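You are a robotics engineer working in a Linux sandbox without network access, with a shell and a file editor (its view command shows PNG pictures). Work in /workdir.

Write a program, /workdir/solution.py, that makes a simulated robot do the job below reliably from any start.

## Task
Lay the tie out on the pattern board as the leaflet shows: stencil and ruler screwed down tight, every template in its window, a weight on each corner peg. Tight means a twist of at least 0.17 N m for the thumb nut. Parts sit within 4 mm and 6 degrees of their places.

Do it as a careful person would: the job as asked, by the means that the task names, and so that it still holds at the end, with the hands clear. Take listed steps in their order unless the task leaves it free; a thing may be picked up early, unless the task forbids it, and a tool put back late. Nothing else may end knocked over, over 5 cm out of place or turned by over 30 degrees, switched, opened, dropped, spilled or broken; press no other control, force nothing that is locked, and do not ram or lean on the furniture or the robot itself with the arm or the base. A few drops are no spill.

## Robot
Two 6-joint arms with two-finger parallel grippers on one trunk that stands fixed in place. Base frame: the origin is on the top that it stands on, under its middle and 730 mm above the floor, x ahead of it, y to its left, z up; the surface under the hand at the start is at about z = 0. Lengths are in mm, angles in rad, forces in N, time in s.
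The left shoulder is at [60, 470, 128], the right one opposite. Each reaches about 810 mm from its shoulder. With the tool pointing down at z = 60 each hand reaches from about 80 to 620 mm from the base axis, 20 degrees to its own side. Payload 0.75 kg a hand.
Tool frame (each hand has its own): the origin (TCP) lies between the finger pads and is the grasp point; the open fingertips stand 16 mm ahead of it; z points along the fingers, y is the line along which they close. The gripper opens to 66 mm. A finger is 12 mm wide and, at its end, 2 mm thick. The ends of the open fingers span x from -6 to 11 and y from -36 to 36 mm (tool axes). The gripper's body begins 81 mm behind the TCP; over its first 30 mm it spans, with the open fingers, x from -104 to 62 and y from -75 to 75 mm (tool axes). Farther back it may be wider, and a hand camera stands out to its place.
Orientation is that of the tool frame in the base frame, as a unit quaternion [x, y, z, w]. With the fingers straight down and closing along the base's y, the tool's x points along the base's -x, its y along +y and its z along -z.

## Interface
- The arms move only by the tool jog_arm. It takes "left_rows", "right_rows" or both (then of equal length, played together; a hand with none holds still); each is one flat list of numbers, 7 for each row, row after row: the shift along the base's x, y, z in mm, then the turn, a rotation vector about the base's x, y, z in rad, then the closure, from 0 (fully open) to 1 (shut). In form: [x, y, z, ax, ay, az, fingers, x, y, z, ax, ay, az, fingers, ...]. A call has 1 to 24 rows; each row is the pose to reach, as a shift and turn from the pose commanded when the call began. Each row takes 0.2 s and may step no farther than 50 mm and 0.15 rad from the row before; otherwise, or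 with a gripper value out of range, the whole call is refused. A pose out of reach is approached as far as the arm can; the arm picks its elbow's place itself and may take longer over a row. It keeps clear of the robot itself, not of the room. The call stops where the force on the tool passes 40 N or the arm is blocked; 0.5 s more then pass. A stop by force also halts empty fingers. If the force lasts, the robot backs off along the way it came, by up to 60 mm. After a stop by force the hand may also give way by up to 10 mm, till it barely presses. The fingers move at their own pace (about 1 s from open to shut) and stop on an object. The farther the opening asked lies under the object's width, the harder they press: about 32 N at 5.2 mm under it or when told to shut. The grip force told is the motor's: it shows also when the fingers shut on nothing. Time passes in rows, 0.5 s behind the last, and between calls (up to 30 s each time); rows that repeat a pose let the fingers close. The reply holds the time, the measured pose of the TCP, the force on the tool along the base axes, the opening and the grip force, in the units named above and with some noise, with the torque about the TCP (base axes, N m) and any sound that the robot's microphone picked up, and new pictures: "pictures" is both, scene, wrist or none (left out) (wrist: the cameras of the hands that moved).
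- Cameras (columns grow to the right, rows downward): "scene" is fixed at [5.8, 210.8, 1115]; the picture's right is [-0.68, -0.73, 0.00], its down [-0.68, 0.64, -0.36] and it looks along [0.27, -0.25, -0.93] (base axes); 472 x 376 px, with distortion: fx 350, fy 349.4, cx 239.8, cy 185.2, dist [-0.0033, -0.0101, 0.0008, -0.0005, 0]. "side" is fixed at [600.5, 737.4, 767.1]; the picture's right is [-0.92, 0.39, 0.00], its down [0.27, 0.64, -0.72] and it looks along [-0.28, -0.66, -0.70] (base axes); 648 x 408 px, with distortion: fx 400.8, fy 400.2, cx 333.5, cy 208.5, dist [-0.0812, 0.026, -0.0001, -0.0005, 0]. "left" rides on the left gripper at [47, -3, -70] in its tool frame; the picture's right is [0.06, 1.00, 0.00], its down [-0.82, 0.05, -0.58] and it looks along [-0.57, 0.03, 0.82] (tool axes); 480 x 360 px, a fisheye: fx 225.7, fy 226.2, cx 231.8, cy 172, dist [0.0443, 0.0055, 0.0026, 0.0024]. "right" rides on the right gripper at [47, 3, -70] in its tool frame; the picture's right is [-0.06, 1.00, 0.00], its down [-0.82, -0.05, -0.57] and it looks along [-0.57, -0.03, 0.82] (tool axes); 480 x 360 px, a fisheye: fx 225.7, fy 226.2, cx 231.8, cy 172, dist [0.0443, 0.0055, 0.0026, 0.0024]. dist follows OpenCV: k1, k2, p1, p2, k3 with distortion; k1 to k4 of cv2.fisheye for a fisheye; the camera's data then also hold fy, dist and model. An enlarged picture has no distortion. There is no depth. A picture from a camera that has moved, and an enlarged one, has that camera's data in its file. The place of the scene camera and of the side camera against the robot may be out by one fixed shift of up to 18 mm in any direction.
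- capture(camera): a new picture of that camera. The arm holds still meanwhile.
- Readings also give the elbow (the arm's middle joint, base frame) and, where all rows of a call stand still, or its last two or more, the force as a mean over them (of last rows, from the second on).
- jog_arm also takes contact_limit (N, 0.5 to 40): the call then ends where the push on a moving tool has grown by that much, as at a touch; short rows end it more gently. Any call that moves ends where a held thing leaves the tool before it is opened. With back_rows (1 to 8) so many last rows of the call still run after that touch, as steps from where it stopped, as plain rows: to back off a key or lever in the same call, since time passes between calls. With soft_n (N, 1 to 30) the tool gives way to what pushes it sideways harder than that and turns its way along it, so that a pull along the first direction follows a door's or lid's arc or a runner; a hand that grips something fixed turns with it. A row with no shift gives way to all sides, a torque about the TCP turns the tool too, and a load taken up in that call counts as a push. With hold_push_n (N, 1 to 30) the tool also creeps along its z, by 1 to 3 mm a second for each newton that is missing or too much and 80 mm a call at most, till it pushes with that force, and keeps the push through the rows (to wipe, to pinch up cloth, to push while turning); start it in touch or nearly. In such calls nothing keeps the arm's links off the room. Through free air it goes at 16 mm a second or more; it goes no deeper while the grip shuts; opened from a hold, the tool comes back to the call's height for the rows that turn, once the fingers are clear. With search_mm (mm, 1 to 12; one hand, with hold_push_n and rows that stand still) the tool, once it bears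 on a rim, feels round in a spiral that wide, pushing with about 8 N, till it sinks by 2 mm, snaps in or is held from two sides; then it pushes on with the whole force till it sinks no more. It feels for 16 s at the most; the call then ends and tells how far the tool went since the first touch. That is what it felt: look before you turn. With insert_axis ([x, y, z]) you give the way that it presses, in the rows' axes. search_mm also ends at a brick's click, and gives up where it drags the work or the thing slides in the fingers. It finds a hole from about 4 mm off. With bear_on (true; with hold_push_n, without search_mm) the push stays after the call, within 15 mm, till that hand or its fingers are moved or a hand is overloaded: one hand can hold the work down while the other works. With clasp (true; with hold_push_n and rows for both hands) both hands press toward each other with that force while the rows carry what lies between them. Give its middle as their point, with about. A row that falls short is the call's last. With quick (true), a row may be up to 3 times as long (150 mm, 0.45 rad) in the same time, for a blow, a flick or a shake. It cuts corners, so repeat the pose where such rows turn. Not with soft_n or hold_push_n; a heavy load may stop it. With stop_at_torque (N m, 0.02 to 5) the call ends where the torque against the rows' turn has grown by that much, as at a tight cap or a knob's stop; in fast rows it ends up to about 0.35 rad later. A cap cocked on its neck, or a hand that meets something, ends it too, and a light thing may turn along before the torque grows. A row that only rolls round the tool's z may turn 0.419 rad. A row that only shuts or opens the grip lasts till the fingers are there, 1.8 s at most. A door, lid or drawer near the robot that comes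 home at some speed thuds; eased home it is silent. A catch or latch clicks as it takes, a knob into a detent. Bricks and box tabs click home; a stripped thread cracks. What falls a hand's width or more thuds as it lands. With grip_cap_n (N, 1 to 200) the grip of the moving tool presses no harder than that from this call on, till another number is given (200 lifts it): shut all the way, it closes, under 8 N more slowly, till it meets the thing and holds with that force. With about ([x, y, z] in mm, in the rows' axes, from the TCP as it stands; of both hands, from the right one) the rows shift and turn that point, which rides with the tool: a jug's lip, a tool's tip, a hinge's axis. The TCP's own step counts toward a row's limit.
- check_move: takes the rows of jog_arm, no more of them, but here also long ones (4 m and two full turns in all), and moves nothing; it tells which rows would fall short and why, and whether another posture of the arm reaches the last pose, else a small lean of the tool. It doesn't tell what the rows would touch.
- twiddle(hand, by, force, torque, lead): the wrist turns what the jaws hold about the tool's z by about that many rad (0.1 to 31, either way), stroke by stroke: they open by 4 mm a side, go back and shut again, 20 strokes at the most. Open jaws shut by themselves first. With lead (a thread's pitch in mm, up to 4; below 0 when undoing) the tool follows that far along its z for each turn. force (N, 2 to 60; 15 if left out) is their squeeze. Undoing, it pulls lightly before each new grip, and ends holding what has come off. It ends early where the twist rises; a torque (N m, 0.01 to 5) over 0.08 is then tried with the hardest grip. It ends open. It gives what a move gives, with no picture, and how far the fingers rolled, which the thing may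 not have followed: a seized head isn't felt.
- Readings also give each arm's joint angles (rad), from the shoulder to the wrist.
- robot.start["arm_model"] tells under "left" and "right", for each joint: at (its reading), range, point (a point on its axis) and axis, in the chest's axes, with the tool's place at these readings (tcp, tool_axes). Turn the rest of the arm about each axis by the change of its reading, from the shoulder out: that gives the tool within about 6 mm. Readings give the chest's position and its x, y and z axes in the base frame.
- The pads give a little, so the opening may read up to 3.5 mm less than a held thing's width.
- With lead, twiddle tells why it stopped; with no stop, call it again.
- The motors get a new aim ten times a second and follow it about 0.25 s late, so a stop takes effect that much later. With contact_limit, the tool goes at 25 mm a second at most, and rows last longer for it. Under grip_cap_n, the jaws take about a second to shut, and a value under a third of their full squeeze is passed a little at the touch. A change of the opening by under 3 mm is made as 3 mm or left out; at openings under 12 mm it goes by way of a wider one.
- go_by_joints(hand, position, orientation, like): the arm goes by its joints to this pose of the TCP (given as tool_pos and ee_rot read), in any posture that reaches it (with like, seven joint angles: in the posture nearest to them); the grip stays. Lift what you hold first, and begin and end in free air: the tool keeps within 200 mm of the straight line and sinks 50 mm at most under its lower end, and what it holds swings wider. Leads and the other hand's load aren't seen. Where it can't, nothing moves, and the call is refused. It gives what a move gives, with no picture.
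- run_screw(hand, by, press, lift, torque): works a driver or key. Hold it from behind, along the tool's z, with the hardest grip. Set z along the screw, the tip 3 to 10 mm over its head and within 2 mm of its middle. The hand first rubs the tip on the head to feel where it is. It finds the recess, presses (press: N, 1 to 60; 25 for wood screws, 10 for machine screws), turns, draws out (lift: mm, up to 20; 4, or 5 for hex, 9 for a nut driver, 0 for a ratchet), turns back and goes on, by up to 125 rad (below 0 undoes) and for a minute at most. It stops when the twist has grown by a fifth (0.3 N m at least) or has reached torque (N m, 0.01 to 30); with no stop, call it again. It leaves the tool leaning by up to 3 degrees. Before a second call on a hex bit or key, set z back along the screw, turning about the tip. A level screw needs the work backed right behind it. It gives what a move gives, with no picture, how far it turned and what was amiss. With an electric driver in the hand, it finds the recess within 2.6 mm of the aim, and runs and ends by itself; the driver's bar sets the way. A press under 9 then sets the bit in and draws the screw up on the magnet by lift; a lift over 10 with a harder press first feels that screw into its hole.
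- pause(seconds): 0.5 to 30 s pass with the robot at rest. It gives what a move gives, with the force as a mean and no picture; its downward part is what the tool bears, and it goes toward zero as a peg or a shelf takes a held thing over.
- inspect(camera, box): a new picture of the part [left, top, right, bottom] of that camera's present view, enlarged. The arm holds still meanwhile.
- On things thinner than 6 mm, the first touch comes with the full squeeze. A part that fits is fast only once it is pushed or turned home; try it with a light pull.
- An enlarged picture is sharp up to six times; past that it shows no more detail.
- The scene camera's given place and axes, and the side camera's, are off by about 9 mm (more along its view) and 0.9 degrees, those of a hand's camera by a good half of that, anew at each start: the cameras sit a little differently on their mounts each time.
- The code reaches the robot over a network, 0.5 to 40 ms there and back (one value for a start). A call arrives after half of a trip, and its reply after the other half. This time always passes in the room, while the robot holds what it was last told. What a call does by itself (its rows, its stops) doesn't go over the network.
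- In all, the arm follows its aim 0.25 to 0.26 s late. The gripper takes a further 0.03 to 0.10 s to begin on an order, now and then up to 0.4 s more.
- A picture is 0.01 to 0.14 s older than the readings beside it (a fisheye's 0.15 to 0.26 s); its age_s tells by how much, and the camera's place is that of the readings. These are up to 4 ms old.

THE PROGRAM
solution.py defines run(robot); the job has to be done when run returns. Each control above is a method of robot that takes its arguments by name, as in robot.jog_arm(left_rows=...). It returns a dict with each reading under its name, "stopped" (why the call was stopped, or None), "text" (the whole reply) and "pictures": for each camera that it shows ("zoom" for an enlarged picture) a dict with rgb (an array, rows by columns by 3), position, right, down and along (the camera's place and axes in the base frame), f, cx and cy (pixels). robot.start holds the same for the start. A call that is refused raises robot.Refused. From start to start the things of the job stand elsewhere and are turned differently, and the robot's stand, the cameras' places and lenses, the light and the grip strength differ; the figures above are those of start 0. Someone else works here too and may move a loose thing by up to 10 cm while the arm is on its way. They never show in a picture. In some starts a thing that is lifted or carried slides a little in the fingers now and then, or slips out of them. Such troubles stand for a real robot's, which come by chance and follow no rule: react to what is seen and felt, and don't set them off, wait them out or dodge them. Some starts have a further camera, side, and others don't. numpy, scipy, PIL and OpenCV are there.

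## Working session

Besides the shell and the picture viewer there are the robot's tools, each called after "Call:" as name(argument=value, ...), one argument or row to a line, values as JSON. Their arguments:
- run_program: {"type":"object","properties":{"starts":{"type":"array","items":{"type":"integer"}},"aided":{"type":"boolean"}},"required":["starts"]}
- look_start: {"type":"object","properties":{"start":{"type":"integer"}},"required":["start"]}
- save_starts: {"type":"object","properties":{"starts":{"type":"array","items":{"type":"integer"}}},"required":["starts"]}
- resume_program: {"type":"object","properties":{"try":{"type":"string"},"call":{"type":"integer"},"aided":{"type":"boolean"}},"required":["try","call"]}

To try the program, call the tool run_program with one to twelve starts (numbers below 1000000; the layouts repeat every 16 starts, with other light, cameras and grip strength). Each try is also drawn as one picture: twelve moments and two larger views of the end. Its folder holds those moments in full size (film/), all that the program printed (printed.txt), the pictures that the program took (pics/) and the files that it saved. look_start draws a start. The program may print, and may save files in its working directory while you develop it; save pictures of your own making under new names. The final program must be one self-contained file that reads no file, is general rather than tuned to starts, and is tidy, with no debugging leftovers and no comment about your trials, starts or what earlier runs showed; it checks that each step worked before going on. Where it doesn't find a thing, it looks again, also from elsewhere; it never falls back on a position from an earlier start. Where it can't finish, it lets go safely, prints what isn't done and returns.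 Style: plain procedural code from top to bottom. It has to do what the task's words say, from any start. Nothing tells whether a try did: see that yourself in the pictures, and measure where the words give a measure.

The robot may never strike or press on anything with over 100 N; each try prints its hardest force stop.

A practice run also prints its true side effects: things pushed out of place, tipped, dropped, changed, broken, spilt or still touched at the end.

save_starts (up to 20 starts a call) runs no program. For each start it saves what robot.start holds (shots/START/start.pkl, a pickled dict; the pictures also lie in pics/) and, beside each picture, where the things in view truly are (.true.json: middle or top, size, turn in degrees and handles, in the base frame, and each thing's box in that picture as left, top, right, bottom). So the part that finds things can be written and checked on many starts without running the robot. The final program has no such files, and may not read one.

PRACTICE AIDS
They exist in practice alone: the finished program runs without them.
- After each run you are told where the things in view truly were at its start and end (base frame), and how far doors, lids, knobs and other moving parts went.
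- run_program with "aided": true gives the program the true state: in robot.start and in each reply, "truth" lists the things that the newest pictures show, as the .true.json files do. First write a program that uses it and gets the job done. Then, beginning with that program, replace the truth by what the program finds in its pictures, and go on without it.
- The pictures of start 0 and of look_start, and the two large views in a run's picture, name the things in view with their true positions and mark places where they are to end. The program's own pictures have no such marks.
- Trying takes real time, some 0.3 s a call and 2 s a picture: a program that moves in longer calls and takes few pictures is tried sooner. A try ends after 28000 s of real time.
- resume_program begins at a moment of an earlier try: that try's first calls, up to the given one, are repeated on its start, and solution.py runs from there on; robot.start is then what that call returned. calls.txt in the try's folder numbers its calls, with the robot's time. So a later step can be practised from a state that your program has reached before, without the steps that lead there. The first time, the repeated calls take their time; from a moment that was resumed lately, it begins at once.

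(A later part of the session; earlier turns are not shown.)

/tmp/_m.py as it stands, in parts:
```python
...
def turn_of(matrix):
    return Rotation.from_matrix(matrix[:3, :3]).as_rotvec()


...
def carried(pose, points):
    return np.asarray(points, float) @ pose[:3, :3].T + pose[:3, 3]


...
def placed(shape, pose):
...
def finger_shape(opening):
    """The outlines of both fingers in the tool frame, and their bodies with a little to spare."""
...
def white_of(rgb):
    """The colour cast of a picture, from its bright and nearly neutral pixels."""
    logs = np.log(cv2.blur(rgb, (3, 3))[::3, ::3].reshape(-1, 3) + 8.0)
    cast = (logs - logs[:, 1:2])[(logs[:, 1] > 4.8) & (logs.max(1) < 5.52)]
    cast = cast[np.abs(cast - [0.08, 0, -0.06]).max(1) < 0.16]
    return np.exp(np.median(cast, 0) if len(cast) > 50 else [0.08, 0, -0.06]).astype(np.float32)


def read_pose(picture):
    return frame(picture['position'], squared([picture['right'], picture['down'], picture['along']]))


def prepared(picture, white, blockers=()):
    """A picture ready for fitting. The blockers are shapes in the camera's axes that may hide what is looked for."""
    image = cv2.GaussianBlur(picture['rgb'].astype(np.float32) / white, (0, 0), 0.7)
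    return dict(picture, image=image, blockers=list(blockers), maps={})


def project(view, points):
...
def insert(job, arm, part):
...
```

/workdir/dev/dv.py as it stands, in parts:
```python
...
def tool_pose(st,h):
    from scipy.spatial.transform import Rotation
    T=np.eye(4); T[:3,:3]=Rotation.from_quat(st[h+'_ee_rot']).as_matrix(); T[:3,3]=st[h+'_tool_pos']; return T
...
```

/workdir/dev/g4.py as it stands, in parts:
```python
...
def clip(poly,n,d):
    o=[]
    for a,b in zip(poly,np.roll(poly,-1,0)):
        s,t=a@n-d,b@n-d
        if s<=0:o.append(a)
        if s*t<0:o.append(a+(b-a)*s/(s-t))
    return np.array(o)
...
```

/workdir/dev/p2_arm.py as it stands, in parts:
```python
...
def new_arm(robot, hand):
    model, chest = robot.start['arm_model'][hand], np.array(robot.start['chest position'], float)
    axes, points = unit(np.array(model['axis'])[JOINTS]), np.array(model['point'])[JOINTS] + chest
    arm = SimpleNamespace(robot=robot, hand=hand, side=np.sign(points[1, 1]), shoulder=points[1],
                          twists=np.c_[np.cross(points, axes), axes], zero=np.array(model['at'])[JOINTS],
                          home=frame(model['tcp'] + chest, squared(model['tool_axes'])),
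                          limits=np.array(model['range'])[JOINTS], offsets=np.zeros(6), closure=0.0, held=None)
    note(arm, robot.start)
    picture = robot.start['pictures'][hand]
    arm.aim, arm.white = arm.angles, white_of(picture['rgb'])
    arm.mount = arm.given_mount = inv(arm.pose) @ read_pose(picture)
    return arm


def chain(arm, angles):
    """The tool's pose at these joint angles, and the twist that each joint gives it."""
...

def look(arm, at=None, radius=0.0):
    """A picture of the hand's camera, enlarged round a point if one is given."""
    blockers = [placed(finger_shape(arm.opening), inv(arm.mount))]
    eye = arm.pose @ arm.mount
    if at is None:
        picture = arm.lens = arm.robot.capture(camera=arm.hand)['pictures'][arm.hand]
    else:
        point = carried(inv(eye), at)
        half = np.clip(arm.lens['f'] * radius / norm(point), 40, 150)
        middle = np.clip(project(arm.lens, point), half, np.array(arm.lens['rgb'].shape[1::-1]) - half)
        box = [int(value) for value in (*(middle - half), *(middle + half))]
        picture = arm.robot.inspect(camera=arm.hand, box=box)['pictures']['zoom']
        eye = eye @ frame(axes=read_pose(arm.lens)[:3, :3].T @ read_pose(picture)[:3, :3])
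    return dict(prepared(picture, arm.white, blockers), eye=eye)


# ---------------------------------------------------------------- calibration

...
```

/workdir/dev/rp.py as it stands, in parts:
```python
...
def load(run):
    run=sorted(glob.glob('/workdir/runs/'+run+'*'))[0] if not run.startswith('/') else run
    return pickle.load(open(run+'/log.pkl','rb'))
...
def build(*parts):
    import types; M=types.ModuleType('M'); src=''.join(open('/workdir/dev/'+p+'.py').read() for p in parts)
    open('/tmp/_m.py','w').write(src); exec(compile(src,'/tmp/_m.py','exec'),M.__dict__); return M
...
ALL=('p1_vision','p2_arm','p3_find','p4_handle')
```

View /workdir/v/a1.png

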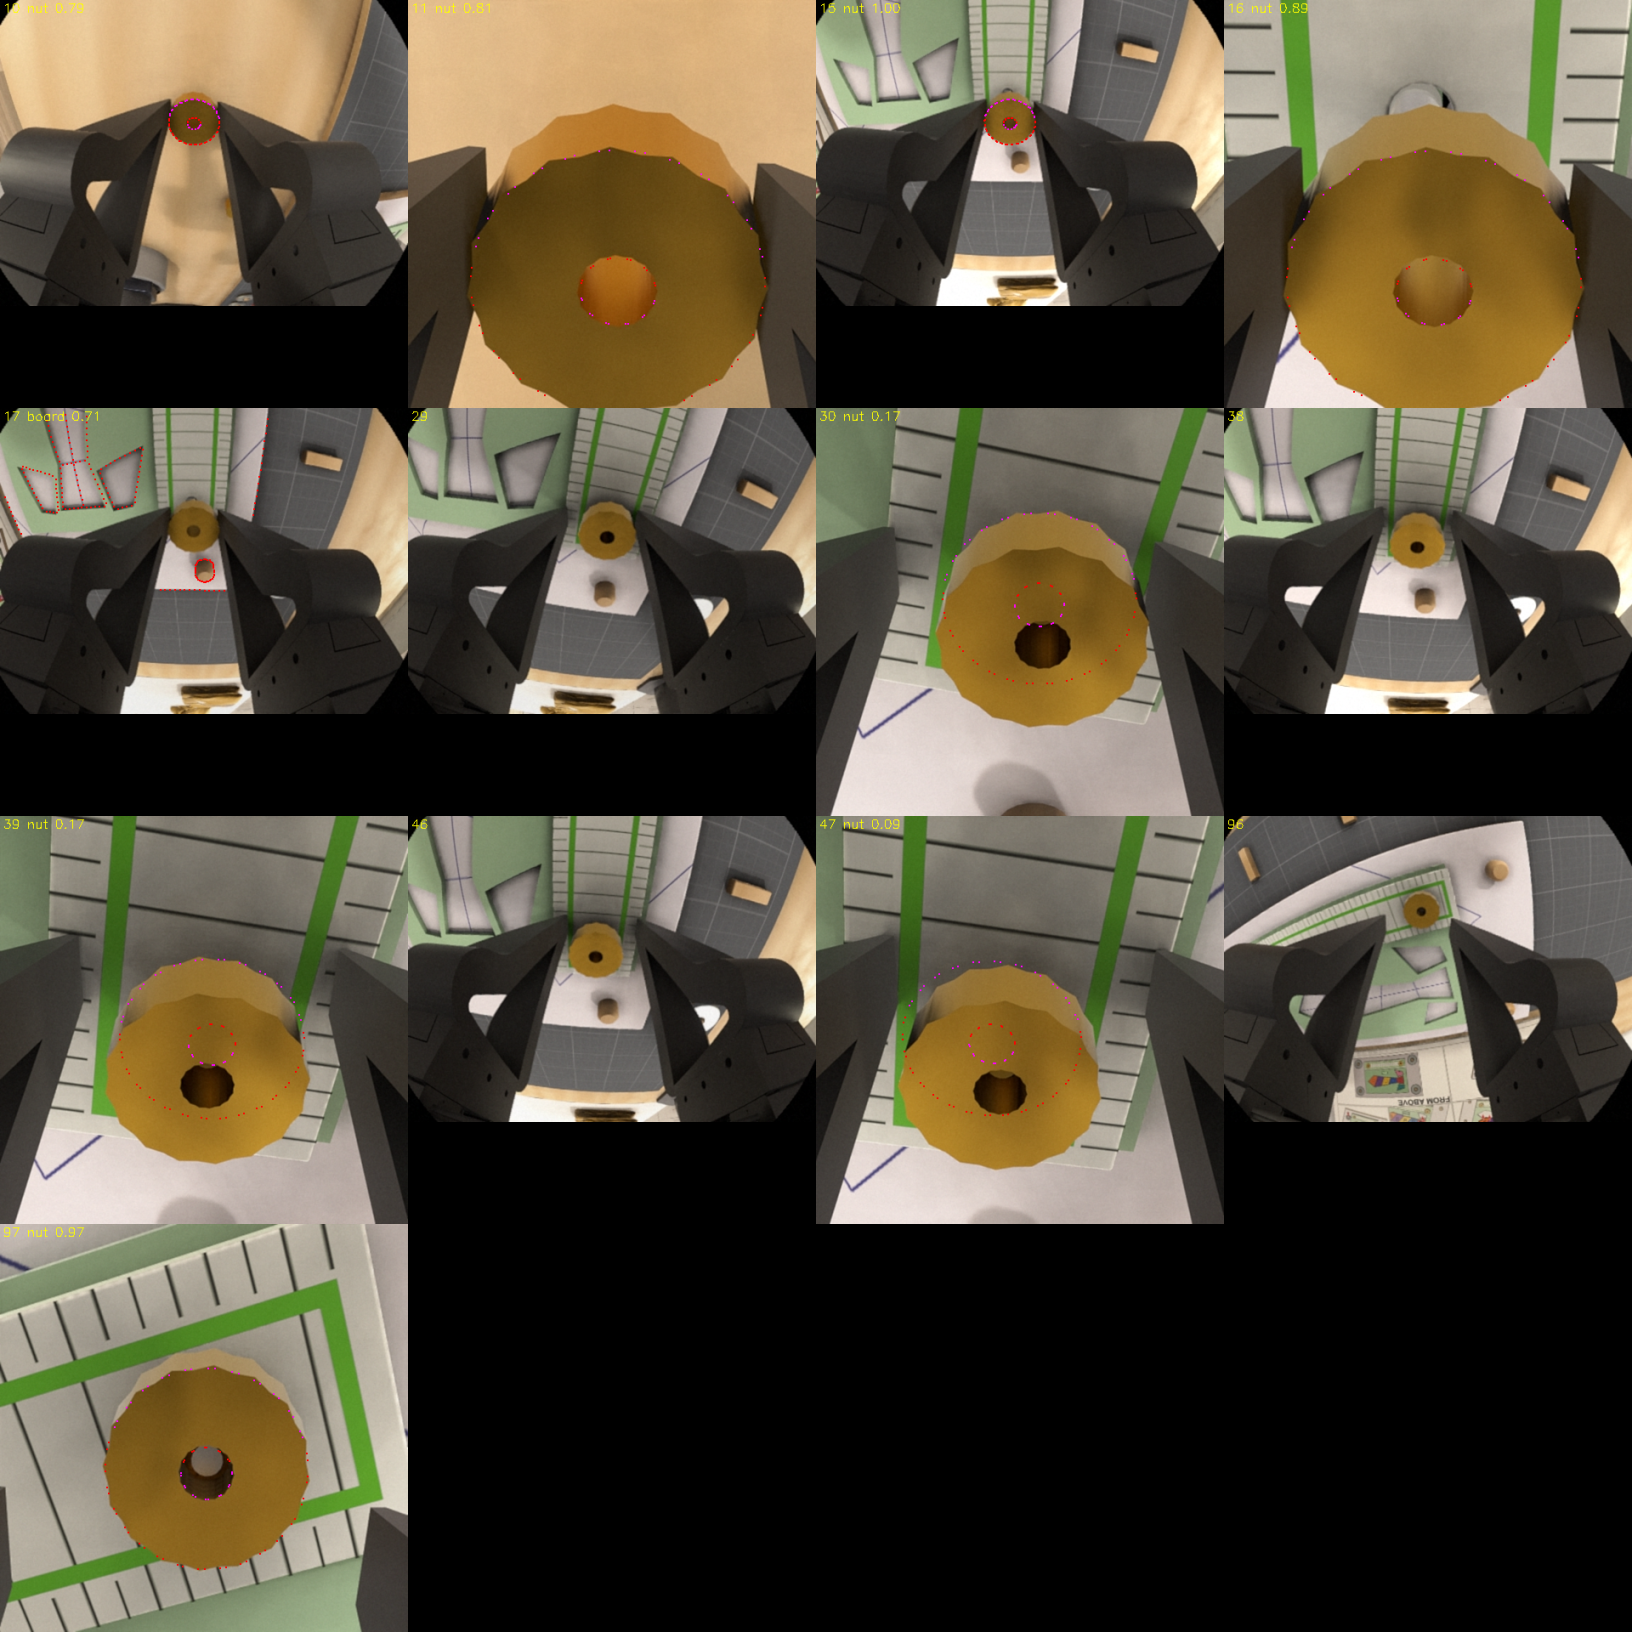

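```bash
cd /workdir && cat runs/018_start3/printed.txt | cut -c1-220 | head -70; cat dev/dv.py dev/mont.py; python3 - <<'E'
import sys; sys.path.insert(0,'dev')
from rp import *
L=load('017')
for i,e in enumerate(L):
    if e['name']=='twiddle': print(i,e['kw'],e['r']['text'][:900]); print()
E
```

```text
restored left 0.3
restored right 2.24
[0] [('pattern board', [394.0, -26.0, 28.0]), ('tie stencil', [393.0, -26.0, 37.0]), ('guide ruler', [331.0, -26.0, 32.0])]
[0] INSTALL nut left 0.0 False 24.7 0.0
[5] pick nut 0.92 0.47 [ 78.6  250.36   1.5 ] [-1.45 -1.06 -2.58] 0.54
[7] at grip True [1.29 0.6  0.19 0.28]
[8] closed 24.1 20.2 [1.35 0.11 0.19 0.06]
[11] hold 0.81 58 0.39 [ 0.43 -0.38 -0.85] [-0.67 -0.33  1.07] 24.1
[16] hold 0.89 64 0.46 [-0.01  0.05  0.04] [0.33 0.05 0.04] 24.1
[17] sighted board 0.71 116 [-0.22  0.59 -0.01] [-0.21 -0.   -0.06]
[25] tap 4 [ 0.63  0.03 14.27 -0.86  0.53 -0.19] [-0.79 -0.28  7.92 -1.34  0.21 -0.3 ] [-0.6:0.7:-3.6:1.6:-6.4:0.3]
[26] stroke [ 0.27 -0.64  7.46] 2.75 -2.66 23.8 0.07 5.2 None
[28]   back [ 1.3   2.97 -2.65] 2.16 2.7 36.0 -0.04 -0.9 None
[30]   nut 0.18 [ 0.   -1.04 -1.9 ]
[34]   shut 4 [-0.82 -0.11 -2.56] 1.47 2.7 23.8 -0.01 0.1 None
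[35] stroke [ 0.17 -0.38 -2.99] 2.75 -2.67 23.8 0.06 3.2 None
[37]   back [ 0.14 -2.32 -3.23] 1.17 2.69 36.0 0.03 -0.1 None
[39]   nut 0.18 [-0.9  -0.46 -3.64]
[42]   shut 3 [-0.85 -0.08 -3.56] 0.43 2.69 23.8 -0.03 -0.3 None
[43] stroke [-2.23  0.69 -3.31] 1.92 -2.68 24.1 0.06 2.3 None
[45]   back [-5.19 -3.01 -3.61] 0.38 2.69 36.3 -0.03 1.5 None
[47]   nut 0.09 [-1.66  1.24 -6.77]
[52]   shut 5 [-2.55 -0.28 -3.73] 0.79 2.68 24.1 0.03 9.1 None
  [53] STOPPED stopped in row 4 (left hand): the torque grew by the amount asked; the commanded pose is now the measured one
[53] stroke [-5.61 -0.71 -3.67] 0.73 1.5 23.8 -0.04 -0.4 stopped in row 4 (left hand): the torque grew by the amount asked; the commanded pose is now the measured one
[59]   shut [0.89 1.4  1.63] 0.86 1.01 23.8 0.06 0.3 None
[63] slow [-4.44 -1.05  1.31] 2.61 -1.5 24.1 0.12 0.4 None
[67]   shut [-0.43  1.52  0.48] 0.99 0.98 23.8 0.03 0.4 None
[71] slow [-4.05 -0.05  0.79] 4.56 -1.5 23.8 0.1 0.4 None
[77]   shut [ 0.06  1.72 -1.41] 1.26 1.0 23.8 -0.08 -0.1 None
[78]    q6 99.06 99.56 0.09 23.8 [ 0.12  1.71 -1.39] None
[79]    q6 97.56 98.16 0.09 23.8 [ 0.12  1.72 -1.39] None
[80]    q6 96.06 96.66 0.05 23.8 [ 0.1   1.6  -1.41] None
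[81]    q6 94.56 95.06 0.05 23.8 [ 0.1   1.61 -1.41] None
[82]    q6 93.06 93.45 0.06 23.8 [ 0.2   1.53 -1.41] None
[83]    q6 90.06 90.47 0.05 23.8 [ 0.23  1.4  -1.41] None
[84]    q6 87.06 87.47 0.07 23.8 [ 0.23  1.44 -1.41] None
[85]    q6 84.06 84.07 0.07 23.8 [ 0.26  1.31 -1.42] None
[86]    q6 81.06 81.66 0.02 23.8 [ 0.19  1.21 -1.35] None
[87]    q6 78.06 78.27 0.05 23.8 [ 0.22  0.98 -1.36] None
[88]    q6 73.56 73.74 0.06 23.8 [ 0.19  0.89 -1.38] None
[89]    q6 69.06 68.9 0.07 23.8 [ 0.12  0.82 -1.31] None
[90]    q6 64.56 64.46 0.03 23.8 [ 0.15  0.6  -1.32] None
[91]    q6 60.06 60.14 0.06 23.8 [ 0.08  0.66 -1.37] None
[97] verify nut 0.98 78 [-2.06  2.16  4.52] [-0.22 -0.69  0.17]
checkpoint p3 443
import sys,pickle,time; sys.path.insert(0,'/workdir/dev')
from mont import *
np.set_printoptions(suppress=True,precision=2,linewidth=170)
def tool_pose(st,h):
    from scipy.spatial.transform import Rotation
    T=np.eye(4); T[:3,:3]=Rotation.from_quat(st[h+'_ee_rot']).as_matrix(); T[:3,3]=st[h+'_tool_pos']; return T
def show(M,view,items,s=1):
    im=cv2.resize(view['rgb'],None,fx=s,fy=s,interpolation=cv2.INTER_CUBIC) if s!=1 else view['rgb'].copy()
    for k,(shape,T) in enumerate(items):
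        ln=M.outline(view,shape,T)
        for u,r in zip(ln['pixel'],ln['rim']|ln['printed']):
            x,y=((u+.5)*s-.5).round().astype(int); im[y:y+2,x:x+2]=[(255,0,0),(0,255,255),(255,255,0),(0,0,255)][k%4] if r else (255,0,255)
    return im
import sys,pickle,cv2,numpy as np
def mont(ims,path,cols=3,size=None,labels=None):
    H=max(i.shape[0] for i in ims); W=max(i.shape[1] for i in ims)
    rows=(len(ims)+cols-1)//cols
    o=np.zeros((rows*H,cols*W,3),np.uint8)
    for k,i in enumerate(ims):
        y,x=(k//cols)*H,(k%cols)*W
        o[y:y+i.shape[0],x:x+i.shape[1]]=i
        if labels: cv2.putText(o,str(labels[k]),(x+3,y+14),0,0.5,(255,255,0),1)
    if size: o=cv2.resize(o,None,fx=size,fy=size,interpolation=cv2.INTER_CUBIC if size>1 else cv2.INTER_AREA)
    cv2.imwrite(path,o[:,:,::-1])
def pics(log,cam=None):
    out=[]
    for i,e in enumerate(log):
        for c,p in (e['r'].get('pictures') or {}).items():
            if cam is None or c in cam: out.append((i,e['tag'],c,p))
    return out
374 {'hand': 'left', 'by': 6, 'lead': 1.0, 'torque': 0.22} time_s: 502.8
left_tool_pos: [323.5, 64.2, 64.2]
left_ee_rot: [0.995, 0.1, -0.022, -0.002]
left_ft_force: [1.2, -3.7, 0.8]
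left_mean force: [1.4, -2.53, 0.08]
left_wrist_torque: [0.04, 0.03, 0.02]
left_gripper_width: 66.0
left_grasp_force: 0.1
left_joint angles: [0.979, 0.532, 0.0, 1.353, 0.038, 1.281, -1.974]
left_elbow: [173.1, 301.0, 356.2]
right_tool_pos: [299.4, -475.4, 227.4]
right_ee_rot: [-0.001, 1.0, -0.001, -0.027]
right_ft_force: [-0.1, -0.8, 0.2]
right_mean force: [0.1, 0.03, 0.16]
right_wrist_torque: [0.02, -0.01, 0.0]
right_gripper_width: 66.0
right_grasp_force: 0.1
right_joint angles: [-0.021, -0.36, 0.0, 1.939, -0.003, 1.616, -0.023]
right_elbow: [10.0, -469.1, 430.0]
chest position: [0.1, -0.1, 128.1]
chest axes: [[1.0, 0.0, 0.0], [0.0, 1.0, 0.0], [0.0, 0.0, 1.0]]
fingers rolled: 5.061
strokes: 4

375 {'hand': 'left', 'by': 20, 'lead': 1.0, 'torque': 0.22} time_s: 592.5
left_tool_pos: [328.1, 69.7, 55.0]
left_ee_rot: [0.997, -0.074, -0.021, 0.005]
left_ft_force: [0.2, 0.8, 0.8]
left_mean force: [-0.15, 0.85, 0.46]
left_wrist_torque: [0.07, 0.0, -0.04]
left_gripper_width: 66.0
left_grasp_force: 0.1
left_joint angles: [0.965, 0.531, 0.0, 1.388, 0.04, 1.243, -2.339]
left_elbow: [175.9, 303.0, 357.0]
right_tool_pos: [299.4, -475.4, 227.4]
right_ee_rot: [-0.001, 1.0, -0.001, -0.027]
right_ft_force: [0.0, 0.0, -0.1]
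right_mean force: [0.26, 0.03, 0.06]
right_wrist_torque: [0.0, -0.03, 0.01]
right_gripper_width: 66.0
right_grasp_force: 0.0
right_joint angles: [-0.021, -0.36, 0.0, 1.939, -0.003, 1.616, -0.023]
right_elbow: [10.0, -469.1, 430.0]
chest position: [0.1, -0.1, 128.1]
chest axes: [[1.0, 0.0, 0.0], [0.0, 1.0, 0.0], [0.0, 0.0, 1.0]]
fingers rolled: 7.959
strokes: 5

376 {'hand': 'left', 'by': 20, 'lead': 1.0, 'torque': 0.22} time_s: 669.9
left_tool_pos: [325.7, 68.3, 63.1]
left_ee_rot: [0.974, -0.225, -0.015, 0.009]
left_ft_force: [1.2, -3.1, 0.3]
left_mean force: [2.0, -2.71, 0.7]
left_wrist_torque: [-0.03, 0.02, 0.03]
left_gripper_width: 66.0
left_grasp_force: 0.0
left_joint angles: [0.972, 0.513, 0.0, 1.388, 0.035, 1.25, -2.635]
left_elbow: [172.1, 305.0, 360.1]
right_tool_pos: [299.4, -475.4, 227.4]
right_ee_rot: [-0.001, 1.0, -0.001, -0.027]
right_ft_force: [0.3, 0.9, 0.7]
right_mean force: [-0.02, 0.01, -0.22]
right_wrist_torque: [-0.01, 0.0, 0.01]
right_gripper_width: 66.0
right_grasp_force: 0.0
right_joint angles: [-0.021, -0.36, 0.0, 1.939, -0.003, 1.616, -0.023]
right_elbow: [10.0, -469.1, 430.0]
chest position: [0.1, -0.1, 128.1]
chest axes: [[1.0, 0.0, 0.0], [0.0, 1.0, 0.0], [0.0, 0.0, 1.0]]
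fingers rolled: 12.915
strokes: 5

377 {'hand': 'left', 'by': 20, 'lead': 1.0, 'torque': 0.22} time_s: 743.4
left_tool_pos: [324.8, 66.6, 60.0]
left_ee_rot: [0.967, -0.255, -0.011, 0.009]
left_ft_force: [0.1, 1.1, 0.6]
left_mean force: [-0.03, 0.82, 0.9]
left_wrist_torque: [-0.04, 0.01, -0.02]
left_gripper_width: 66.0
left_grasp_force: 0.1
left_joint angles: [0.979, 0.52, 0.0, 1.388, 0.03, 1.239, -2.69]
left_elbow: [172.0, 303.9, 358.9]
right_tool_pos: [299.4, -475.4, 227.4]
right_ee_rot: [-0.001, 1.0, -0.001, -0.027]
right_ft_force: [0.6, 0.2, 0.6]
right_mean force: [-0.02, 0.12, 0.04]
right_wrist_torque: [-0.01, 0.01, -0.01]
right_gripper_width: 66.0
right_grasp_force: 0.1
right_joint angles: [-0.021, -0.36, 0.0, 1.939, -0.003, 1.616, -0.023]
right_elbow: [10.0, -469.1, 430.0]
chest position: [0.1, -0.1, 128.1]
chest axes: [[1.0, 0.0, 0.0], [0.0, 1.0, 0.0], [0.0, 0.0, 1.0]]
fingers rolled: 6.842
strokes: 4

378 {'hand': 'left', 'by': 20, 'lead': 1.0, 'torque': 0.22} time_s: 790.0
left_tool_pos: [325.7, 67.2, 59.1]
left_ee_rot: [0.83, 0.558, -0.014, -0.005]
left_ft_force: [-0.9, 1.3, -1.2]
left_mean force: [-0.62, 0.71, -0.1]
left_wrist_torque: [0.01, -0.01, -0.02]
left_gripper_width: 38.0
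left_grasp_force: 0.0
left_joint angles: [0.976, 0.524, 0.0, 1.386, 0.028, 1.244, -0.993]
left_elbow: [173.0, 303.0, 358.1]
right_tool_pos: [299.4, -475.4, 227.4]
right_ee_rot: [-0.001, 1.0, -0.001, -0.027]
right_ft_force: [0.2, -0.3, -0.2]
right_mean force: [-0.03, 0.06, 0.0]
right_wrist_torque: [-0.01, -0.04, -0.03]
right_gripper_width: 66.0
right_grasp_force: 0.0
right_joint angles: [-0.021, -0.36, 0.0, 1.939, -0.003, 1.616, -0.023]
right_elbow: [10.0, -469.1, 430.0]
chest position: [0.1, -0.1, 128.1]
chest axes: [[1.0, 0.0, 0.0], [0.0, 1.0, 0.0], [0.0, 0.0, 1.0]]
fingers rolled: 7.714
strokes: 5
stopped: the twist at the wrist rose to the torque asked for

379 {'hand': 'left', 'by': 20, 'lead': 1.0, 'torque': 0.22} time_s: 833.0
left_tool_pos: [327.3, 69.1, 54.9]
left_ee_rot: [0.849, 0.527, -0.009, -0.012]
left_ft_force: [0.6, 0.5, 0.3]
left_mean force: [-0.4, 0.54, -0.09]
left_wrist_torque: [0.04, -0.02, 0.05]
left_gripper_width: 57.8
left_grasp_force: 0.1
left_joint angles: [0.976, 0.536, 0.0, 1.381, 0.017, 1.251, -1.061]
left_elbow: [175.0, 301.1, 356.1]
right_tool_pos: [299.4, -475.4, 227.4]
right_ee_rot: [-0.001, 1.0, -0.001, -0.027]
right_ft_force: [0.4, 0.1, 0.9]
right_mean force: [-0.08, 0.12, 0.26]
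right_wrist_torque: [0.03, 0.01, -0.03]
right_gripper_width: 66.0
right_grasp_force: 0.0
right_joint angles: [-0.021, -0.36, 0.0, 1.939, -0.003, 1.616, -0.023]
right_elbow: [10.0, -469.1, 430.0]
chest position: [0.1, -0.1, 128.1]
chest axes: [[1.0, 0.0, 0.0], [0.0, 1.0, 0.0], [0.0, 0.0, 1.0]]
fingers rolled: 3.019
strokes: 5
stopped: the twist at the wrist rose to the torque asked for

432 {'hand': 'right', 'by': 6, 'lead': 1.0, 'torque': 0.22} time_s: 927.0
left_tool_pos: [310.7, 452.8, 243.3]
left_ee_rot: [-0.002, 0.999, -0.033, 0.028]
left_ft_force: [0.4, 0.2, 0.9]
left_mean force: [0.39, 0.08, 0.0]
left_wrist_torque: [-0.04, 0.02, 0.01]
left_gripper_width: 38.0
left_grasp_force: 0.0
left_joint angles: [0.017, -0.393, 0.0, 1.916, 0.065, 1.562, 0.021]
left_elbow: [0.1, 470.8, 428.0]
right_tool_pos: [332.4, -126.5, 64.7]
right_ee_rot: [-0.632, 0.774, -0.015, -0.029]
right_ft_force: [0.5, 0.4, -0.7]
right_mean force: [0.73, 0.69, -0.36]
right_wrist_torque: [-0.02, -0.04, 0.0]
right_gripper_width: 38.0
right_grasp_force: 0.0
right_joint angles: [0.908, 0.41, 0.0, 1.555, -0.017, 1.241, -0.457]
right_elbow: [166.8, -332.9, 378.9]
chest position: [0.1, -0.1, 128.1]
chest axes: [[1.0, 0.0, 0.0], [0.0, 1.0, 0.0], [0.0, 0.0, 1.0]]
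fingers rolled: 6.004
strokes: 4

433 {'hand': 'right', 'by': 20, 'lead': 1.0, 'torque': 0.22} time_s: 990.4
left_tool_pos: [310.6, 453.0, 243.5]
left_ee_rot: [-0.003, 0.999, -0.033, 0.029]
left_ft_force: [0.8, -0.2, 0.6]
left_mean force: [0.07, -0.1, 0.34]
left_wrist_torque: [0.03, -0.01, -0.01]
left_gripper_width: 38.0
left_grasp_force: 0.2
left_joint angles: [0.017, -0.394, 0.0, 1.916, 0.065, 1.562, 0.023]
left_elbow: [0.1, 470.8, 428.0]
right_tool_pos: [332.2, -126.1, 55.2]
right_ee_rot: [0.753, 0.657, -0.032, 0.015]
right_ft_force: [-1.2, -1.1, -0.8]
right_mean force: [-1.21, -1.39, -1.53]
right_wrist_torque: [0.02, -0.05, 0.06]
right_gripper_width: 38.0
right_grasp_force: 0.0
right_joint angles: [0.909, 0.426, 0.0, 1.564, -0.017, 1.22, 2.62]
right_elbow: [170.0, -328.9, 377.1]
chest position: [0.1, -0.1, 128.1]
chest axes: [[1.0, 0.0, 0.0], [0.0, 1.0, 0.0], [0.0, 0.0, 1.0]]
fingers rolled: 18.85
strokes: 7

434 {'hand': 'right', 'by': 20, 'lead': 1.0, 'torque': 0.22} time_s: 1050.6
left_tool_pos: [310.6, 453.1, 243.6]
left_ee_rot: [-0.003, 0.999, -0.033, 0.029]
left_ft_force: [0.4, 0.2, -0.2]
left_mean force: [0.07, 0.17, -0.29]
left_wrist_torque: [0.01, -0.01, -0.01]
left_gripper_width: 38.0
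left_grasp_force: 0.0
left_joint angles: [0.017, -0.394, 0.0, 1.916, 0.065, 1.562, 0.023]
left_elbow: [0.1, 470.8, 428.0]
right_tool_pos: [330.4, -125.4, 51.4]
right_ee_rot: [0.772, 0.635, -0.029, 0.01]
right_ft_force: [-1.1, 0.1, 1.0]
right_mean force: [-0.71, -0.28, 0.8]
right_wrist_torque: [-0.03, 0.01, 0.03]
right_gripper_width: 66.0
right_grasp_force: 0.1
right_joint angles: [0.908, 0.426, 0.0, 1.58, -0.005, 1.197, 2.674]
right_elbow: [169.0, -329.9, 377.0]
chest position: [0.1, -0.1, 128.1]
chest axes: [[1.0, 0.0, 0.0], [0.0, 1.0, 0.0], [0.0, 0.0, 1.0]]
fingers rolled: 4.712
strokes: 2

435 {'hand': 'right', 'by': 20, 'lead': 1.0, 'torque': 0.22} time_s: 1137.2
left_tool_pos: [310.6, 453.1, 243.6]
left_ee_rot: [-0.003, 0.999, -0.033, 0.029]
left_ft_force: [0.8, -0.1, -0.7]
left_mean force: [0.15, -0.02, 0.39]
left_wrist_torque: [-0.03, 0.01, 0.0]
left_gripper_width: 38.0
left_grasp_force: 0.1
left_joint angles: [0.017, -0.394, 0.0, 1.916, 0.065, 1.562, 0.023]
left_elbow: [0.1, 470.8, 428.0]
right_tool_pos: [331.5, -129.1, 54.7]
right_ee_rot: [0.498, 0.867, -0.036, 0.001]
right_ft_force: [-0.5, -0.8, 0.0]
right_mean force: [-0.27, -0.77, -0.34]
right_wrist_torque: [0.01, -0.04, 0.06]
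right_gripper_width: 66.0
right_grasp_force: 0.0
right_joint angles: [0.904, 0.421, 0.0, 1.576, -0.012, 1.216, 1.951]
right_elbow: [169.0, -331.0, 378.1]
chest position: [0.1, -0.1, 128.1]
chest axes: [[1.0, 0.0, 0.0], [0.0, 1.0, 0.0], [0.0, 0.0, 1.0]]
fingers rolled: 7.679
strokes: 5

436 {'hand': 'right', 'by': 20, 'lead': 1.0, 'torque': 0.22} time_s: 1215.7
left_tool_pos: [310.6, 453.1, 243.6]
left_ee_rot: [-0.003, 0.999, -0.033, 0.029]
left_ft_force: [0.6, 0.2, 0.2]
left_mean force: [-0.02, 0.02, -0.2]
left_wrist_torque: [-0.05, 0.02, 0.05]
left_gripper_width: 38.0
left_grasp_force: 0.0
left_joint angles: [0.017, -0.394, 0.0, 1.916, 0.065, 1.562, 0.023]
left_elbow: [0.1, 470.8, 428.0]
right_tool_pos: [323.3, -129.8, 56.8]
right_ee_rot: [-0.117, 0.992, -0.036, -0.025]
right_ft_force: [0.0, -0.4, -0.7]
right_mean force: [-0.06, -0.1, 0.0]
right_wrist_torque: [-0.02, 0.04, -0.01]
right_gripper_width: 65.7
right_grasp_force: 0.0
right_joint angles: [0.918, 0.41, 0.0, 1.585, -0.016, 1.234, 0.688]
right_elbow: [166.1, -331.9, 379.1]
chest position: [0.1, -0.1, 128.1]
chest axes: [[1.0, 0.0, 0.0], [0.0, 1.0, 0.0], [0.0, 0.0, 1.0]]
fingers rolled: 3.787
strokes: 3
stopped: the twist at the wrist rose to the torque asked for

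437 {'hand': 'right', 'by': 20, 'lead': 1.0, 'torque': 0.22} time_s: 1230.5
left_tool_pos: [310.6, 453.1, 243.6]
left_ee_rot: [-0.003, 0.999, -0.033, 0.029]
left_ft_force: [-0.1, 0.2, -0.7]
left_mean force: [0.09, 0.0, 0.11]
left_wrist_torque: [0.01, -0.05, 0.0]
left_gripper_width: 38.0
left_grasp_force: 0.0
left_joint angles: [0.017, -0.394, 0.0, 1.916, 0.065, 1.562, 0.023]
left_elbow: [0.1, 470.8, 428.0]
right_tool_pos: [317.3, -122.9, 59.2]
right_ee_rot: [0.189, 0.981, -0.035, -0.021]
right_ft_force: [-0.6, -0.3, -0.3]
right_mean force: [0.01, -0.37, -0.22]
right_wrist_torque: [0.04, -0.03, 0.01]
right_gripper_width: 33.0
right_grasp_force: 0.1
right_joint angles: [0.929, 0.408, 0.0, 1.578, 0.009, 1.237, 1.307]
right_elbow: [164.1, -331.0, 379.9]
chest position: [0.1, -0.1, 128.1]
chest axes: [[1.0, 0.0, 0.0], [0.0, 1.0, 0.0], [0.0, 0.0, 1.0]]
fingers rolled: 0.419
strokes: 2
stopped: it turns too hard, or the strokes slip, at about 0.17 N m
```

```bash
cd /workdir && ls runs/018_start3 runs/017_start3 && python3 - <<'E'
import sys; sys.path.insert(0,'dev')
from rp import *
M=build(*ALL)
L=load('018')
for i in (9,10,11,96,97): 
    r=L[i]['r']; print(i,L[i]['name'],[k for k in r if 'tool_pos' in k],r.get('left_tool_pos'),r.get('time_s'),{k:(v['position'],v.get('age_s')) for k,v in r['pictures'].items()})
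print(L[97]['r']['text'][:300])
for t in L[96]['r']['truth']: print(t)
E
```

```text
runs/017_start3:
calls.txt
cp_end.pkl
cp_p0.pkl
cp_p1.pkl
cp_p2.pkl
cp_p3.pkl
film
film.png
log.pkl
pics
printed.txt
solution.py
views.pkl

runs/018_start3:
calls.txt
cp_p3.pkl
film
film.png
log.pkl
pics
printed.txt
solution.py
views.pkl
9 jog_arm ['left_tool_pos', 'right_tool_pos'] [67.9, 248.6, 46.1] 424.5 {}
10 capture [] None None {'left': (array([ 65.5, 297.1, 114.6]), 0.212)}
11 inspect [] None None {'zoom': (array([ 65.5, 297.1, 114.7]), 0.219)}
96 capture [] None None {'left': (array([287. ,  83.5, 177.9]), 0.194)}
97 inspect [] None None {'zoom': (array([287. ,  83.5, 177.9]), 0.201)}
5.45 times; it has an f, cx and cy of its own
{'name': 'pattern board', 'centre': [392.0, -24.0, 28.0], 'size': [380.0, 220.0, 37.0], 'yaw': -90.0, 'tilt': 0, 'foot_top_z': [9.0, 46.0]}
{'name': 'tie stencil', 'centre': [391.0, -24.0, 37.0], 'size': [240.0, 176.0, 24.0], 'yaw': -90.0, 'tilt': 0, 'foot_top_z': [25.0, 49.0]}
{'name': 'guide ruler', 'centre': [330.0, -23.0, 32.0], 'size': [240.0, 45.0, 5.0], 'yaw': -90.0, 'tilt': 0, 'foot_top_z': [29.0, 34.0]}
{'name': 'knot template', 'centre': [307.0, -359.0, 21.0], 'size': [35.0, 41.0, 24.0], 'yaw': 2.0, 'tilt': 0, 'foot_top_z': [9.0, 33.0]}
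{'name': 'upper blade template', 'centre': [469.0, -330.0, 21.0], 'size': [48.0, 35.0, 24.0], 'yaw': -165.0, 'tilt': 0, 'foot_top_z': [9.0, 33.0]}
{'name': 'middle blade template', 'centre': [369.0, -450.0, 21.0], 'size': [57.0, 46.0, 24.0], 'yaw': 17.0, 'tilt': 0, 'foot_top_z': [9.0, 33.0]}
{'name': 'lower blade template', 'centre': [307.0, -275.0, 21.0], 'size': [61.0, 58.0, 24.0], 'yaw': -100.0, 'tilt': 0, 'foot_top_z': [9.0, 33.0]}
{'name': 'tip template', 'centre': [487.0, -428.0, 21.0], 'size': [60.0, 60.0, 24.0], 'yaw': 170.0, 'tilt': 0, 'foot_top_z': [9.0, 33.0]}
{'name': 'collar template', 'centre': [388.0, -353.0, 21.0], 'size': [44.0, 33.0, 24.0], 'yaw': -28.0, 'tilt': 0, 'foot_top_z': [9.0, 33.0]}
{'name': 'collar template', 'centre': [387.0, -281.0, 21.0], 'size': [44.0, 33.0, 24.0], 'yaw': -75.0, 'tilt': 0, 'foot_top_z': [9.0, 33.0]}
{'name': 'pattern weight', 'centre': [228.0, 160.0, 20.0], 'size': [50.0, 50.0, 5.0], 'yaw': -90.0, 'tilt': 0, 'foot_top_z': [17.0, 22.0]}
{'name': 'pattern weight', 'centre': [225.0, -210.0, 20.0], 'size': [50.0, 50.0, 5.0], 'yaw': -90.0, 'tilt': 0, 'foot_top_z': [17.0, 22.0]}
{'name': 'pattern weight', 'centre': [225.0, -300.0, 20.0], 'size': [50.0, 50.0, 5.0], 'yaw': -90.0, 'tilt': 0, 'foot_top_z': [17.0, 22.0]}
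{'name': 'pattern weight', 'centre': [224.0, -390.0, 20.0], 'size': [50.0, 50.0, 5.0], 'yaw': -90.0, 'tilt': 0, 'foot_top_z': [17.0, 22.0]}
{'name': 'thumb nut', 'centre': [329.0, 71.0, 44.0], 'size': [25.0, 25.0, 15.0], 'yaw': 137.0, 'tilt': 0, 'foot_top_z': [36.0, 51.0]}
{'name': 'thumb nut', 'centre': [125.0, 155.0, 8.0], 'size': [25.0, 25.0, 15.0], 'yaw': -111.0, 'tilt': 0, 'foot_top_z': [0.0, 15.0]}
```

```bash
cd /workdir && python3 - <<'E'
import re
s=open('dev/p2_arm.py').read()
old=s[s.index("def look(arm"):s.index("# ---------------------------------------------------------------- calibration")]
new='''def look(arm, at=None, radius=0.0):
    """A picture of the hand's camera, enlarged round a point if one is given."""
    eye = arm.pose @ arm.mount
    if at is None:
        picture = arm.robot.capture(camera=arm.hand)['pictures'][arm.hand]
    else:
        point = carried(inv(eye), at)
        half = np.clip(arm.lens['f'] * radius / norm(point), 40, 150)
        middle = np.clip(project(arm.lens, point), half, np.array(arm.lens['rgb'].shape[1::-1]) - half)
        box = [int(value) for value in (*(middle - half), *(middle + half))]
        picture = arm.robot.inspect(camera=arm.hand, box=box)['pictures']['zoom']
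        eye = eye @ inv(chain(arm, arm.angles)[0] @ arm.given_mount) @ read_pose(picture)
    return dict(prepared(picture, arm.white, [placed(finger_shape(arm.opening), inv(eye) @ arm.pose)]), eye=eye)


'''
s=s.replace(old,new)
s=s.replace("""    picture = robot.start['pictures'][hand]
    arm.aim, arm.white = arm.angles, white_of(picture['rgb'])
    arm.mount = arm.given_mount = inv(arm.pose) @ read_pose(picture)
""","""    arm.aim, arm.lens = arm.angles, robot.start['pictures'][hand]
    arm.white = white_of(arm.lens['rgb'])
    arm.mount = arm.given_mount = inv(arm.pose) @ read_pose(arm.lens)
""")
open('/tmp/p2new.py','w').write(s)
E
python3 - <<'E'
import sys; sys.path.insert(0,'/workdir/dev')
from rp import *
from numpy.linalg import inv
M=build(*ALL)
L=load('017')
r=L[0]['r']; print(r['left_ee_rot'],r['left_tool_pos'],r['pictures']['left']['right'],r['pictures']['left']['position'])
last=None; out=[]
T0={h:inv(tool_pose(L[0]['r'],h))@M.read_pose(L[0]['r']['pictures'][h]) for h in('left','right')}
for i,e in enumerate(L):
    if e['r'] and 'left_tool_pos' in e['r']: last=e['r']
    if e['name']=='capture' and e['kw']['camera'] in T0:
        h=e['kw']['camera']; d=inv(tool_pose(last,h)@T0[h])@M.read_pose(e['r']['pictures'][h]); out.append(np.r_[d[:3,3],np.degrees(M.turn_of(d))])
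out=np.array(out); print(out.mean(0),out.std(0),np.abs(out).max(0))
for i,e in enumerate(L):
    if e['name']=='inspect' and L[i-1]['name']=='capture' and i>340:
        a=M.read_pose(list(L[i-1]['r']['pictures'].values())[0]); b=M.read_pose(e['r']['pictures']['zoom']); print(i,(inv(a)@b)[:3,3],np.degrees(M.turn_of(inv(a)@b)))
E
```

```text
[0.001, 1.0, 0.001, -0.01] [393.7, 468.8, 201.7] [-0.06  1.    0.  ] [347.6 465.8 272.1]
[-0.09  0.19 -0.04  0.07  0.01  0.03] [0.37 0.29 0.25 0.06 0.07 0.04] [0.98 1.02 0.55 0.22 0.18 0.11]
351 [0. 0. 0.] [-0.  0. -0.]
357 [0. 0. 0.] [-0. -0.  0.]
361 [ 0. -0.  0.] [0. 0. 0.]
385 [-0.  0.  0.] [-0. -0. -0.]
390 [0. 0. 0.] [0. 0. 0.]
396 [-0.06  0.12 -0.03] [-0.01 -0.   -0.  ]
412 [ 0. -0.  0.] [-0.  0.  0.]
419 [-0.01  0.06 -0.08] [ 0.  0. -0.]
424 [0. 0. 0.] [-0. -0. -0.]
443 [0. 0. 0.] [-0.  0.  0.]
```

```bash
cd /workdir && python3 - <<'E'
import sys; sys.path.insert(0,'/workdir/dev')
from rp import *
from numpy.linalg import inv
M=build(*ALL)
L=load('017')
np.set_printoptions(precision=4)
r=L[0]['r']; print(r['pictures']['left']['right'])
np.set_printoptions(precision=2)
last=None; out={'left':[],'right':[]}
T0={h:inv(tool_pose(L[0]['r'],h))@M.read_pose(L[0]['r']['pictures'][h]) for h in('left','right')}
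for i,e in enumerate(L):
    if e['r'] and 'left_tool_pos' in e['r']: last=e['r']
    if e['name']=='capture' and e['kw']['camera'] in T0:
        h=e['kw']['camera']; d=inv(tool_pose(last,h)@T0[h])@M.read_pose(e['r']['pictures'][h]); out[h].append(np.r_[i,d[:3,3],np.degrees(M.turn_of(d))])
for h in out:
    o=np.array(out[h]); print(h,o.mean(0),o.std(0)); print(o[::3])
mx=0
for i,e in enumerate(L):
    if e['name']=='capture' and e['kw']['camera'] in T0: a=M.read_pose(list(e['r']['pictures'].values())[0])
    if e['name']=='inspect':
        b=M.read_pose(e['r']['pictures']['zoom']); d=np.degrees(np.linalg.norm(M.turn_of(inv(a)@b)))
        if d>0.1: print(i,d,e['kw'],e['r']['pictures']['zoom']['cx'])
E
```

```text
[-0.0569  0.9984  0.0034]
left [177.37  -0.19   0.1    0.04   0.06   0.03   0.03] [130.77   0.35   0.25   0.22   0.06   0.05   0.04]
[[  6.    -0.16   0.01   0.12   0.     0.09   0.01]
 [ 16.    -0.43   0.44   0.29   0.13  -0.01   0.11]
 [ 25.    -0.57   0.29   0.12   0.06   0.1    0.01]
 [ 34.     0.22   0.05  -0.52  -0.01   0.06   0.01]
 [ 43.     0.53  -0.02   0.01  -0.03  -0.12  -0.01]
 [ 83.     0.16  -0.31  -0.07  -0.01   0.05   0.03]
 [119.    -0.18  -0.49  -0.43  -0.07   0.08   0.05]
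 [144.    -0.34  -0.01   0.38   0.08  -0.08   0.05]
 [186.    -0.29   0.31   0.3    0.1    0.06   0.01]
 [197.    -0.44   0.21   0.09   0.13   0.06   0.03]
 [257.    -0.57   0.35  -0.22   0.05   0.     0.06]
 [304.    -0.29   0.33  -0.06   0.09  -0.07   0.05]
 [315.    -0.06   0.13   0.01   0.01   0.    -0.  ]
 [350.    -0.25  -0.17  -0.1    0.07   0.02   0.02]
 [362.    -0.11  -0.02  -0.31   0.12   0.04   0.1 ]
 [395.    -0.1    0.15  -0.06   0.08   0.04   0.02]]
right [175.88   0.19   0.45  -0.26   0.08  -0.06   0.03] [160.9    0.25   0.24   0.17   0.05   0.05   0.05]
[[ 50.     0.25   0.16  -0.35   0.01  -0.08  -0.05]
 [ 60.     0.62   0.44  -0.31   0.14  -0.1   -0.03]
 [ 69.    -0.03   0.5   -0.1    0.04   0.04   0.07]
 [ 92.    -0.08   0.19  -0.01   0.08  -0.09   0.05]
 [411.     0.09   0.84  -0.04   0.09  -0.05   0.06]
 [425.     0.49   0.24  -0.55   0.03  -0.09   0.02]]
97 0.10073281988356633 {'camera': 'right', 'box': [179, 100, 259, 180]} 317.9
98 0.11942113258338954 {'camera': 'right', 'box': [226, 0, 306, 80]} 65.3
99 0.12158148571772527 {'camera': 'right', 'box': [148, 0, 228, 80]} 458.9
100 0.12158148571772527 {'camera': 'right', 'box': [114, 52, 194, 132]} 660.3
101 0.12349427476610757 {'camera': 'right', 'box': [78, 0, 158, 80]} 732.4
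102 0.12939830799453633 {'camera': 'right', 'box': [70, 100, 150, 180]} 844.0
```

```bash
cd /workdir && python3 - <<'E'
import sys; sys.path.insert(0,'/workdir/dev')
from rp import *
L=load('017')
prev=None
for i,e in enumerate(L):
    if e['name']=='jog_arm' and e['r']:
        h='left' if 'left_rows' in e['kw'] else 'right'
        if prev and prev[1]!=h:
            o=prev[1]; js=[j for j in range(i,i+14) if j<len(L) and L[j]['name']=='jog_arm' and h+'_rows' in L[j]['kw']][:4]
            print(prev[0],o,np.array(L[prev[0]]['r'][o+'_tool_pos']),[np.array(L[j]['r'][o+'_tool_pos'])-L[prev[0]]['r'][o+'_tool_pos'] for j in js])
        prev=(i,h)
for i in range(4,20):
    e=L[i]; print(i,e['name'],e['r'].get('left_tool_pos'),e['r'].get('left_ee_rot'),[p['position'] for p in e['r']['pictures'].values()])
E
```

```text
1 left [310.9 470.3 233.4] [array([-0.3, -0.1, -0.2])]
2 right [ 310.  -470.2  231.2] [array([-0.5, -0.3, -0.4]), array([-0.5, -0.3, -0.5]), array([-0.8, -0.4, -0.7]), array([-0.9, -0.5, -0.8])]
47 left [316.5 456.4 244.8] [array([-0.5,  0.2, -0.5]), array([-0.8,  0.6, -0.5]), array([-1. ,  0.7, -0.6]), array([-1.2,  0.7, -0.7])]
76 right [ 299.1 -471.9  238.2] [array([-0.3, -0.2, -0.2]), array([-0.4, -0.2, -0.3]), array([-0.5, -0.3, -0.5]), array([-0.6, -0.4, -0.6])]
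89 left [312.4 455.2 229.8] [array([0.2, 0.1, 0.3]), array([0.4, 0.1, 0.4]), array([0.9, 0.4, 0.9])]
110 right [ 297.  -473.9  225.8] [array([0.3, 0. , 0.3]), array([0.5, 0. , 0.5]), array([ 0.6, -0.2,  0.6]), array([ 0.7, -0.2,  0.7])]
406 left [312.7 451.2 243.9] [array([-0.3,  0.2, -0.3]), array([-0.4,  0.2, -0.4]), array([-0.5,  0.3, -0.4]), array([-0.6,  0.3, -0.5])]
4 jog_arm [331.3, 74.9, 85.9] [0.465, 0.885, 0.004, -0.009] []
5 jog_arm [331.4, 74.7, 86.0] [0.465, 0.885, 0.004, -0.009] []
6 capture None None [array([302.8, 110.9, 156.3])]
7 jog_arm [339.2, 90.0, 91.9] [0.62, 0.785, -0.005, -0.001] []
8 jog_arm [339.0, 90.4, 92.0] [0.62, 0.785, -0.005, -0.001] []
9 capture None None [array([325.2, 136.4, 161.4])]
10 jog_arm [338.7, 91.2, 92.2] [0.62, 0.784, -0.005, -0.003] []
11 jog_arm [335.8, 81.5, 152.5] [0.458, 0.889, 0.006, -0.004] []
12 jog_arm [335.8, 81.4, 152.8] [0.458, 0.889, 0.006, -0.004] []
13 capture None None [array([305.8, 117.2, 223.1])]
14 jog_arm [351.6, 80.7, 116.8] [0.882, 0.468, -0.048, 0.018] []
15 jog_arm [351.6, 80.9, 116.6] [0.882, 0.468, -0.048, 0.018] []
16 capture None None [array([379.7, 126.8, 181. ])]
17 jog_arm [368.0, 63.0, 103.1] [0.997, -0.061, -0.038, 0.028] []
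18 jog_arm [368.1, 62.8, 103.2] [0.997, -0.061, -0.038, 0.028] []
19 capture None None [array([420.2,  63. , 168.9])]
```

```bash
cd /workdir && python3 - <<'E'
import sys; sys.path.insert(0,'/workdir/dev')
from rp import *
from numpy.linalg import inv
M=build(*ALL)
for run in ('017','013'):
  L=load(run)
  for H in ('left','right'):
    A=[];B=[];I=[]
    for i,e in enumerate(L):
        if e['name']=='capture' and e['kw']['camera']==H and L[i-1]['name']=='jog_arm':
            T=tool_pose(L[i-1]['r'],H); p=e['r']['pictures'][H]['position']
            A.append(np.c_[T[:3,:3],np.eye(3)[:,:2]]); B.append(p-T[:3,3]); I.append(i)
    A=np.vstack(A);B=np.concatenate(B)
    x=np.linalg.lstsq(A,B,rcond=None)[0]; x0=np.linalg.lstsq(A[:,:3],B,rcond=None)[0]
    T=tool_pose(L[0]['r'],H)
    print(run,H,x,(B-A@x).reshape(-1,3).std(0),(B-A[:,:3]@x0).reshape(-1,3).std(0),'start',T[:3,:3].T@(L[0]['r']['pictures'][H]['position']-T[:3,3]))
L=load('017')
print(open('runs/017_start3/calls.txt').read()[:900])
E
```

```text
017 left [ 47.25  -2.8  -69.5   -0.52   0.02] [0.21 0.14 0.16] [0.27 0.24 0.16] start [ 47.49  -2.95 -69.47]
017 right [ 47.21   2.81 -69.82  -0.31  -0.36] [0.15 0.15 0.16] [0.22 0.22 0.15] start [ 47.77   2.43 -69.36]
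013 left [ 47.28  -2.88 -69.5   -0.16   0.5 ] [0.16 0.15 0.18] [0.24 0.22 0.17] start [ 47.17  -2.28 -69.39]
013 right [ 47.11   2.82 -69.9   -0.53   0.07] [0.24 0.18 0.2 ] [0.3  0.24 0.22] start [ 47.61   2.79 -69.68]
1 1.4 s jog_arm
2 3.0 s jog_arm
3 3.0 s capture
4 7.9 s jog_arm
5 9.0 s jog_arm
6 9.0 s capture
7 11.0 s jog_arm
8 12.5 s jog_arm
9 12.5 s capture
10 14.3 s jog_arm
11 16.0 s jog_arm
12 17.1 s jog_arm
13 17.1 s capture
14 20.7 s jog_arm
15 21.9 s jog_arm
16 21.9 s capture
17 25.2 s jog_arm
18 26.3 s jog_arm
19 26.3 s capture
20 28.5 s jog_arm
21 29.7 s jog_arm
22 29.7 s capture
23 34.3 s jog_arm
24 35.5 s jog_arm
25 35.5 s capture
26 38.9 s jog_arm
27 40.0 s jog_arm
28 40.0 s capture
29 42.7 s jog_arm
30 43.8 s jog_arm
31 43.9 s capture
32 47.0 s jog_arm
33 48.1 s jog_arm
34 48.1 s capture
35 50.6 s jog_arm
36 51.7 s jog_arm
37 51.8 s capture
38 55.5 s jog_arm
39 56.6 s jog_arm
40 56.6 s capture
41 58.9 s jog_arm
42 60.0 s jog_arm
43 60.1 s capture
44 64.0 s jog_arm
45 65.1 s jog_arm
46 65.2 s capture
47 70.5 s jog_arm
48 74.7 s jog_arm
49 75.8 s jog_arm
50 75.8 s capture
51 77.9 s jog_a
```

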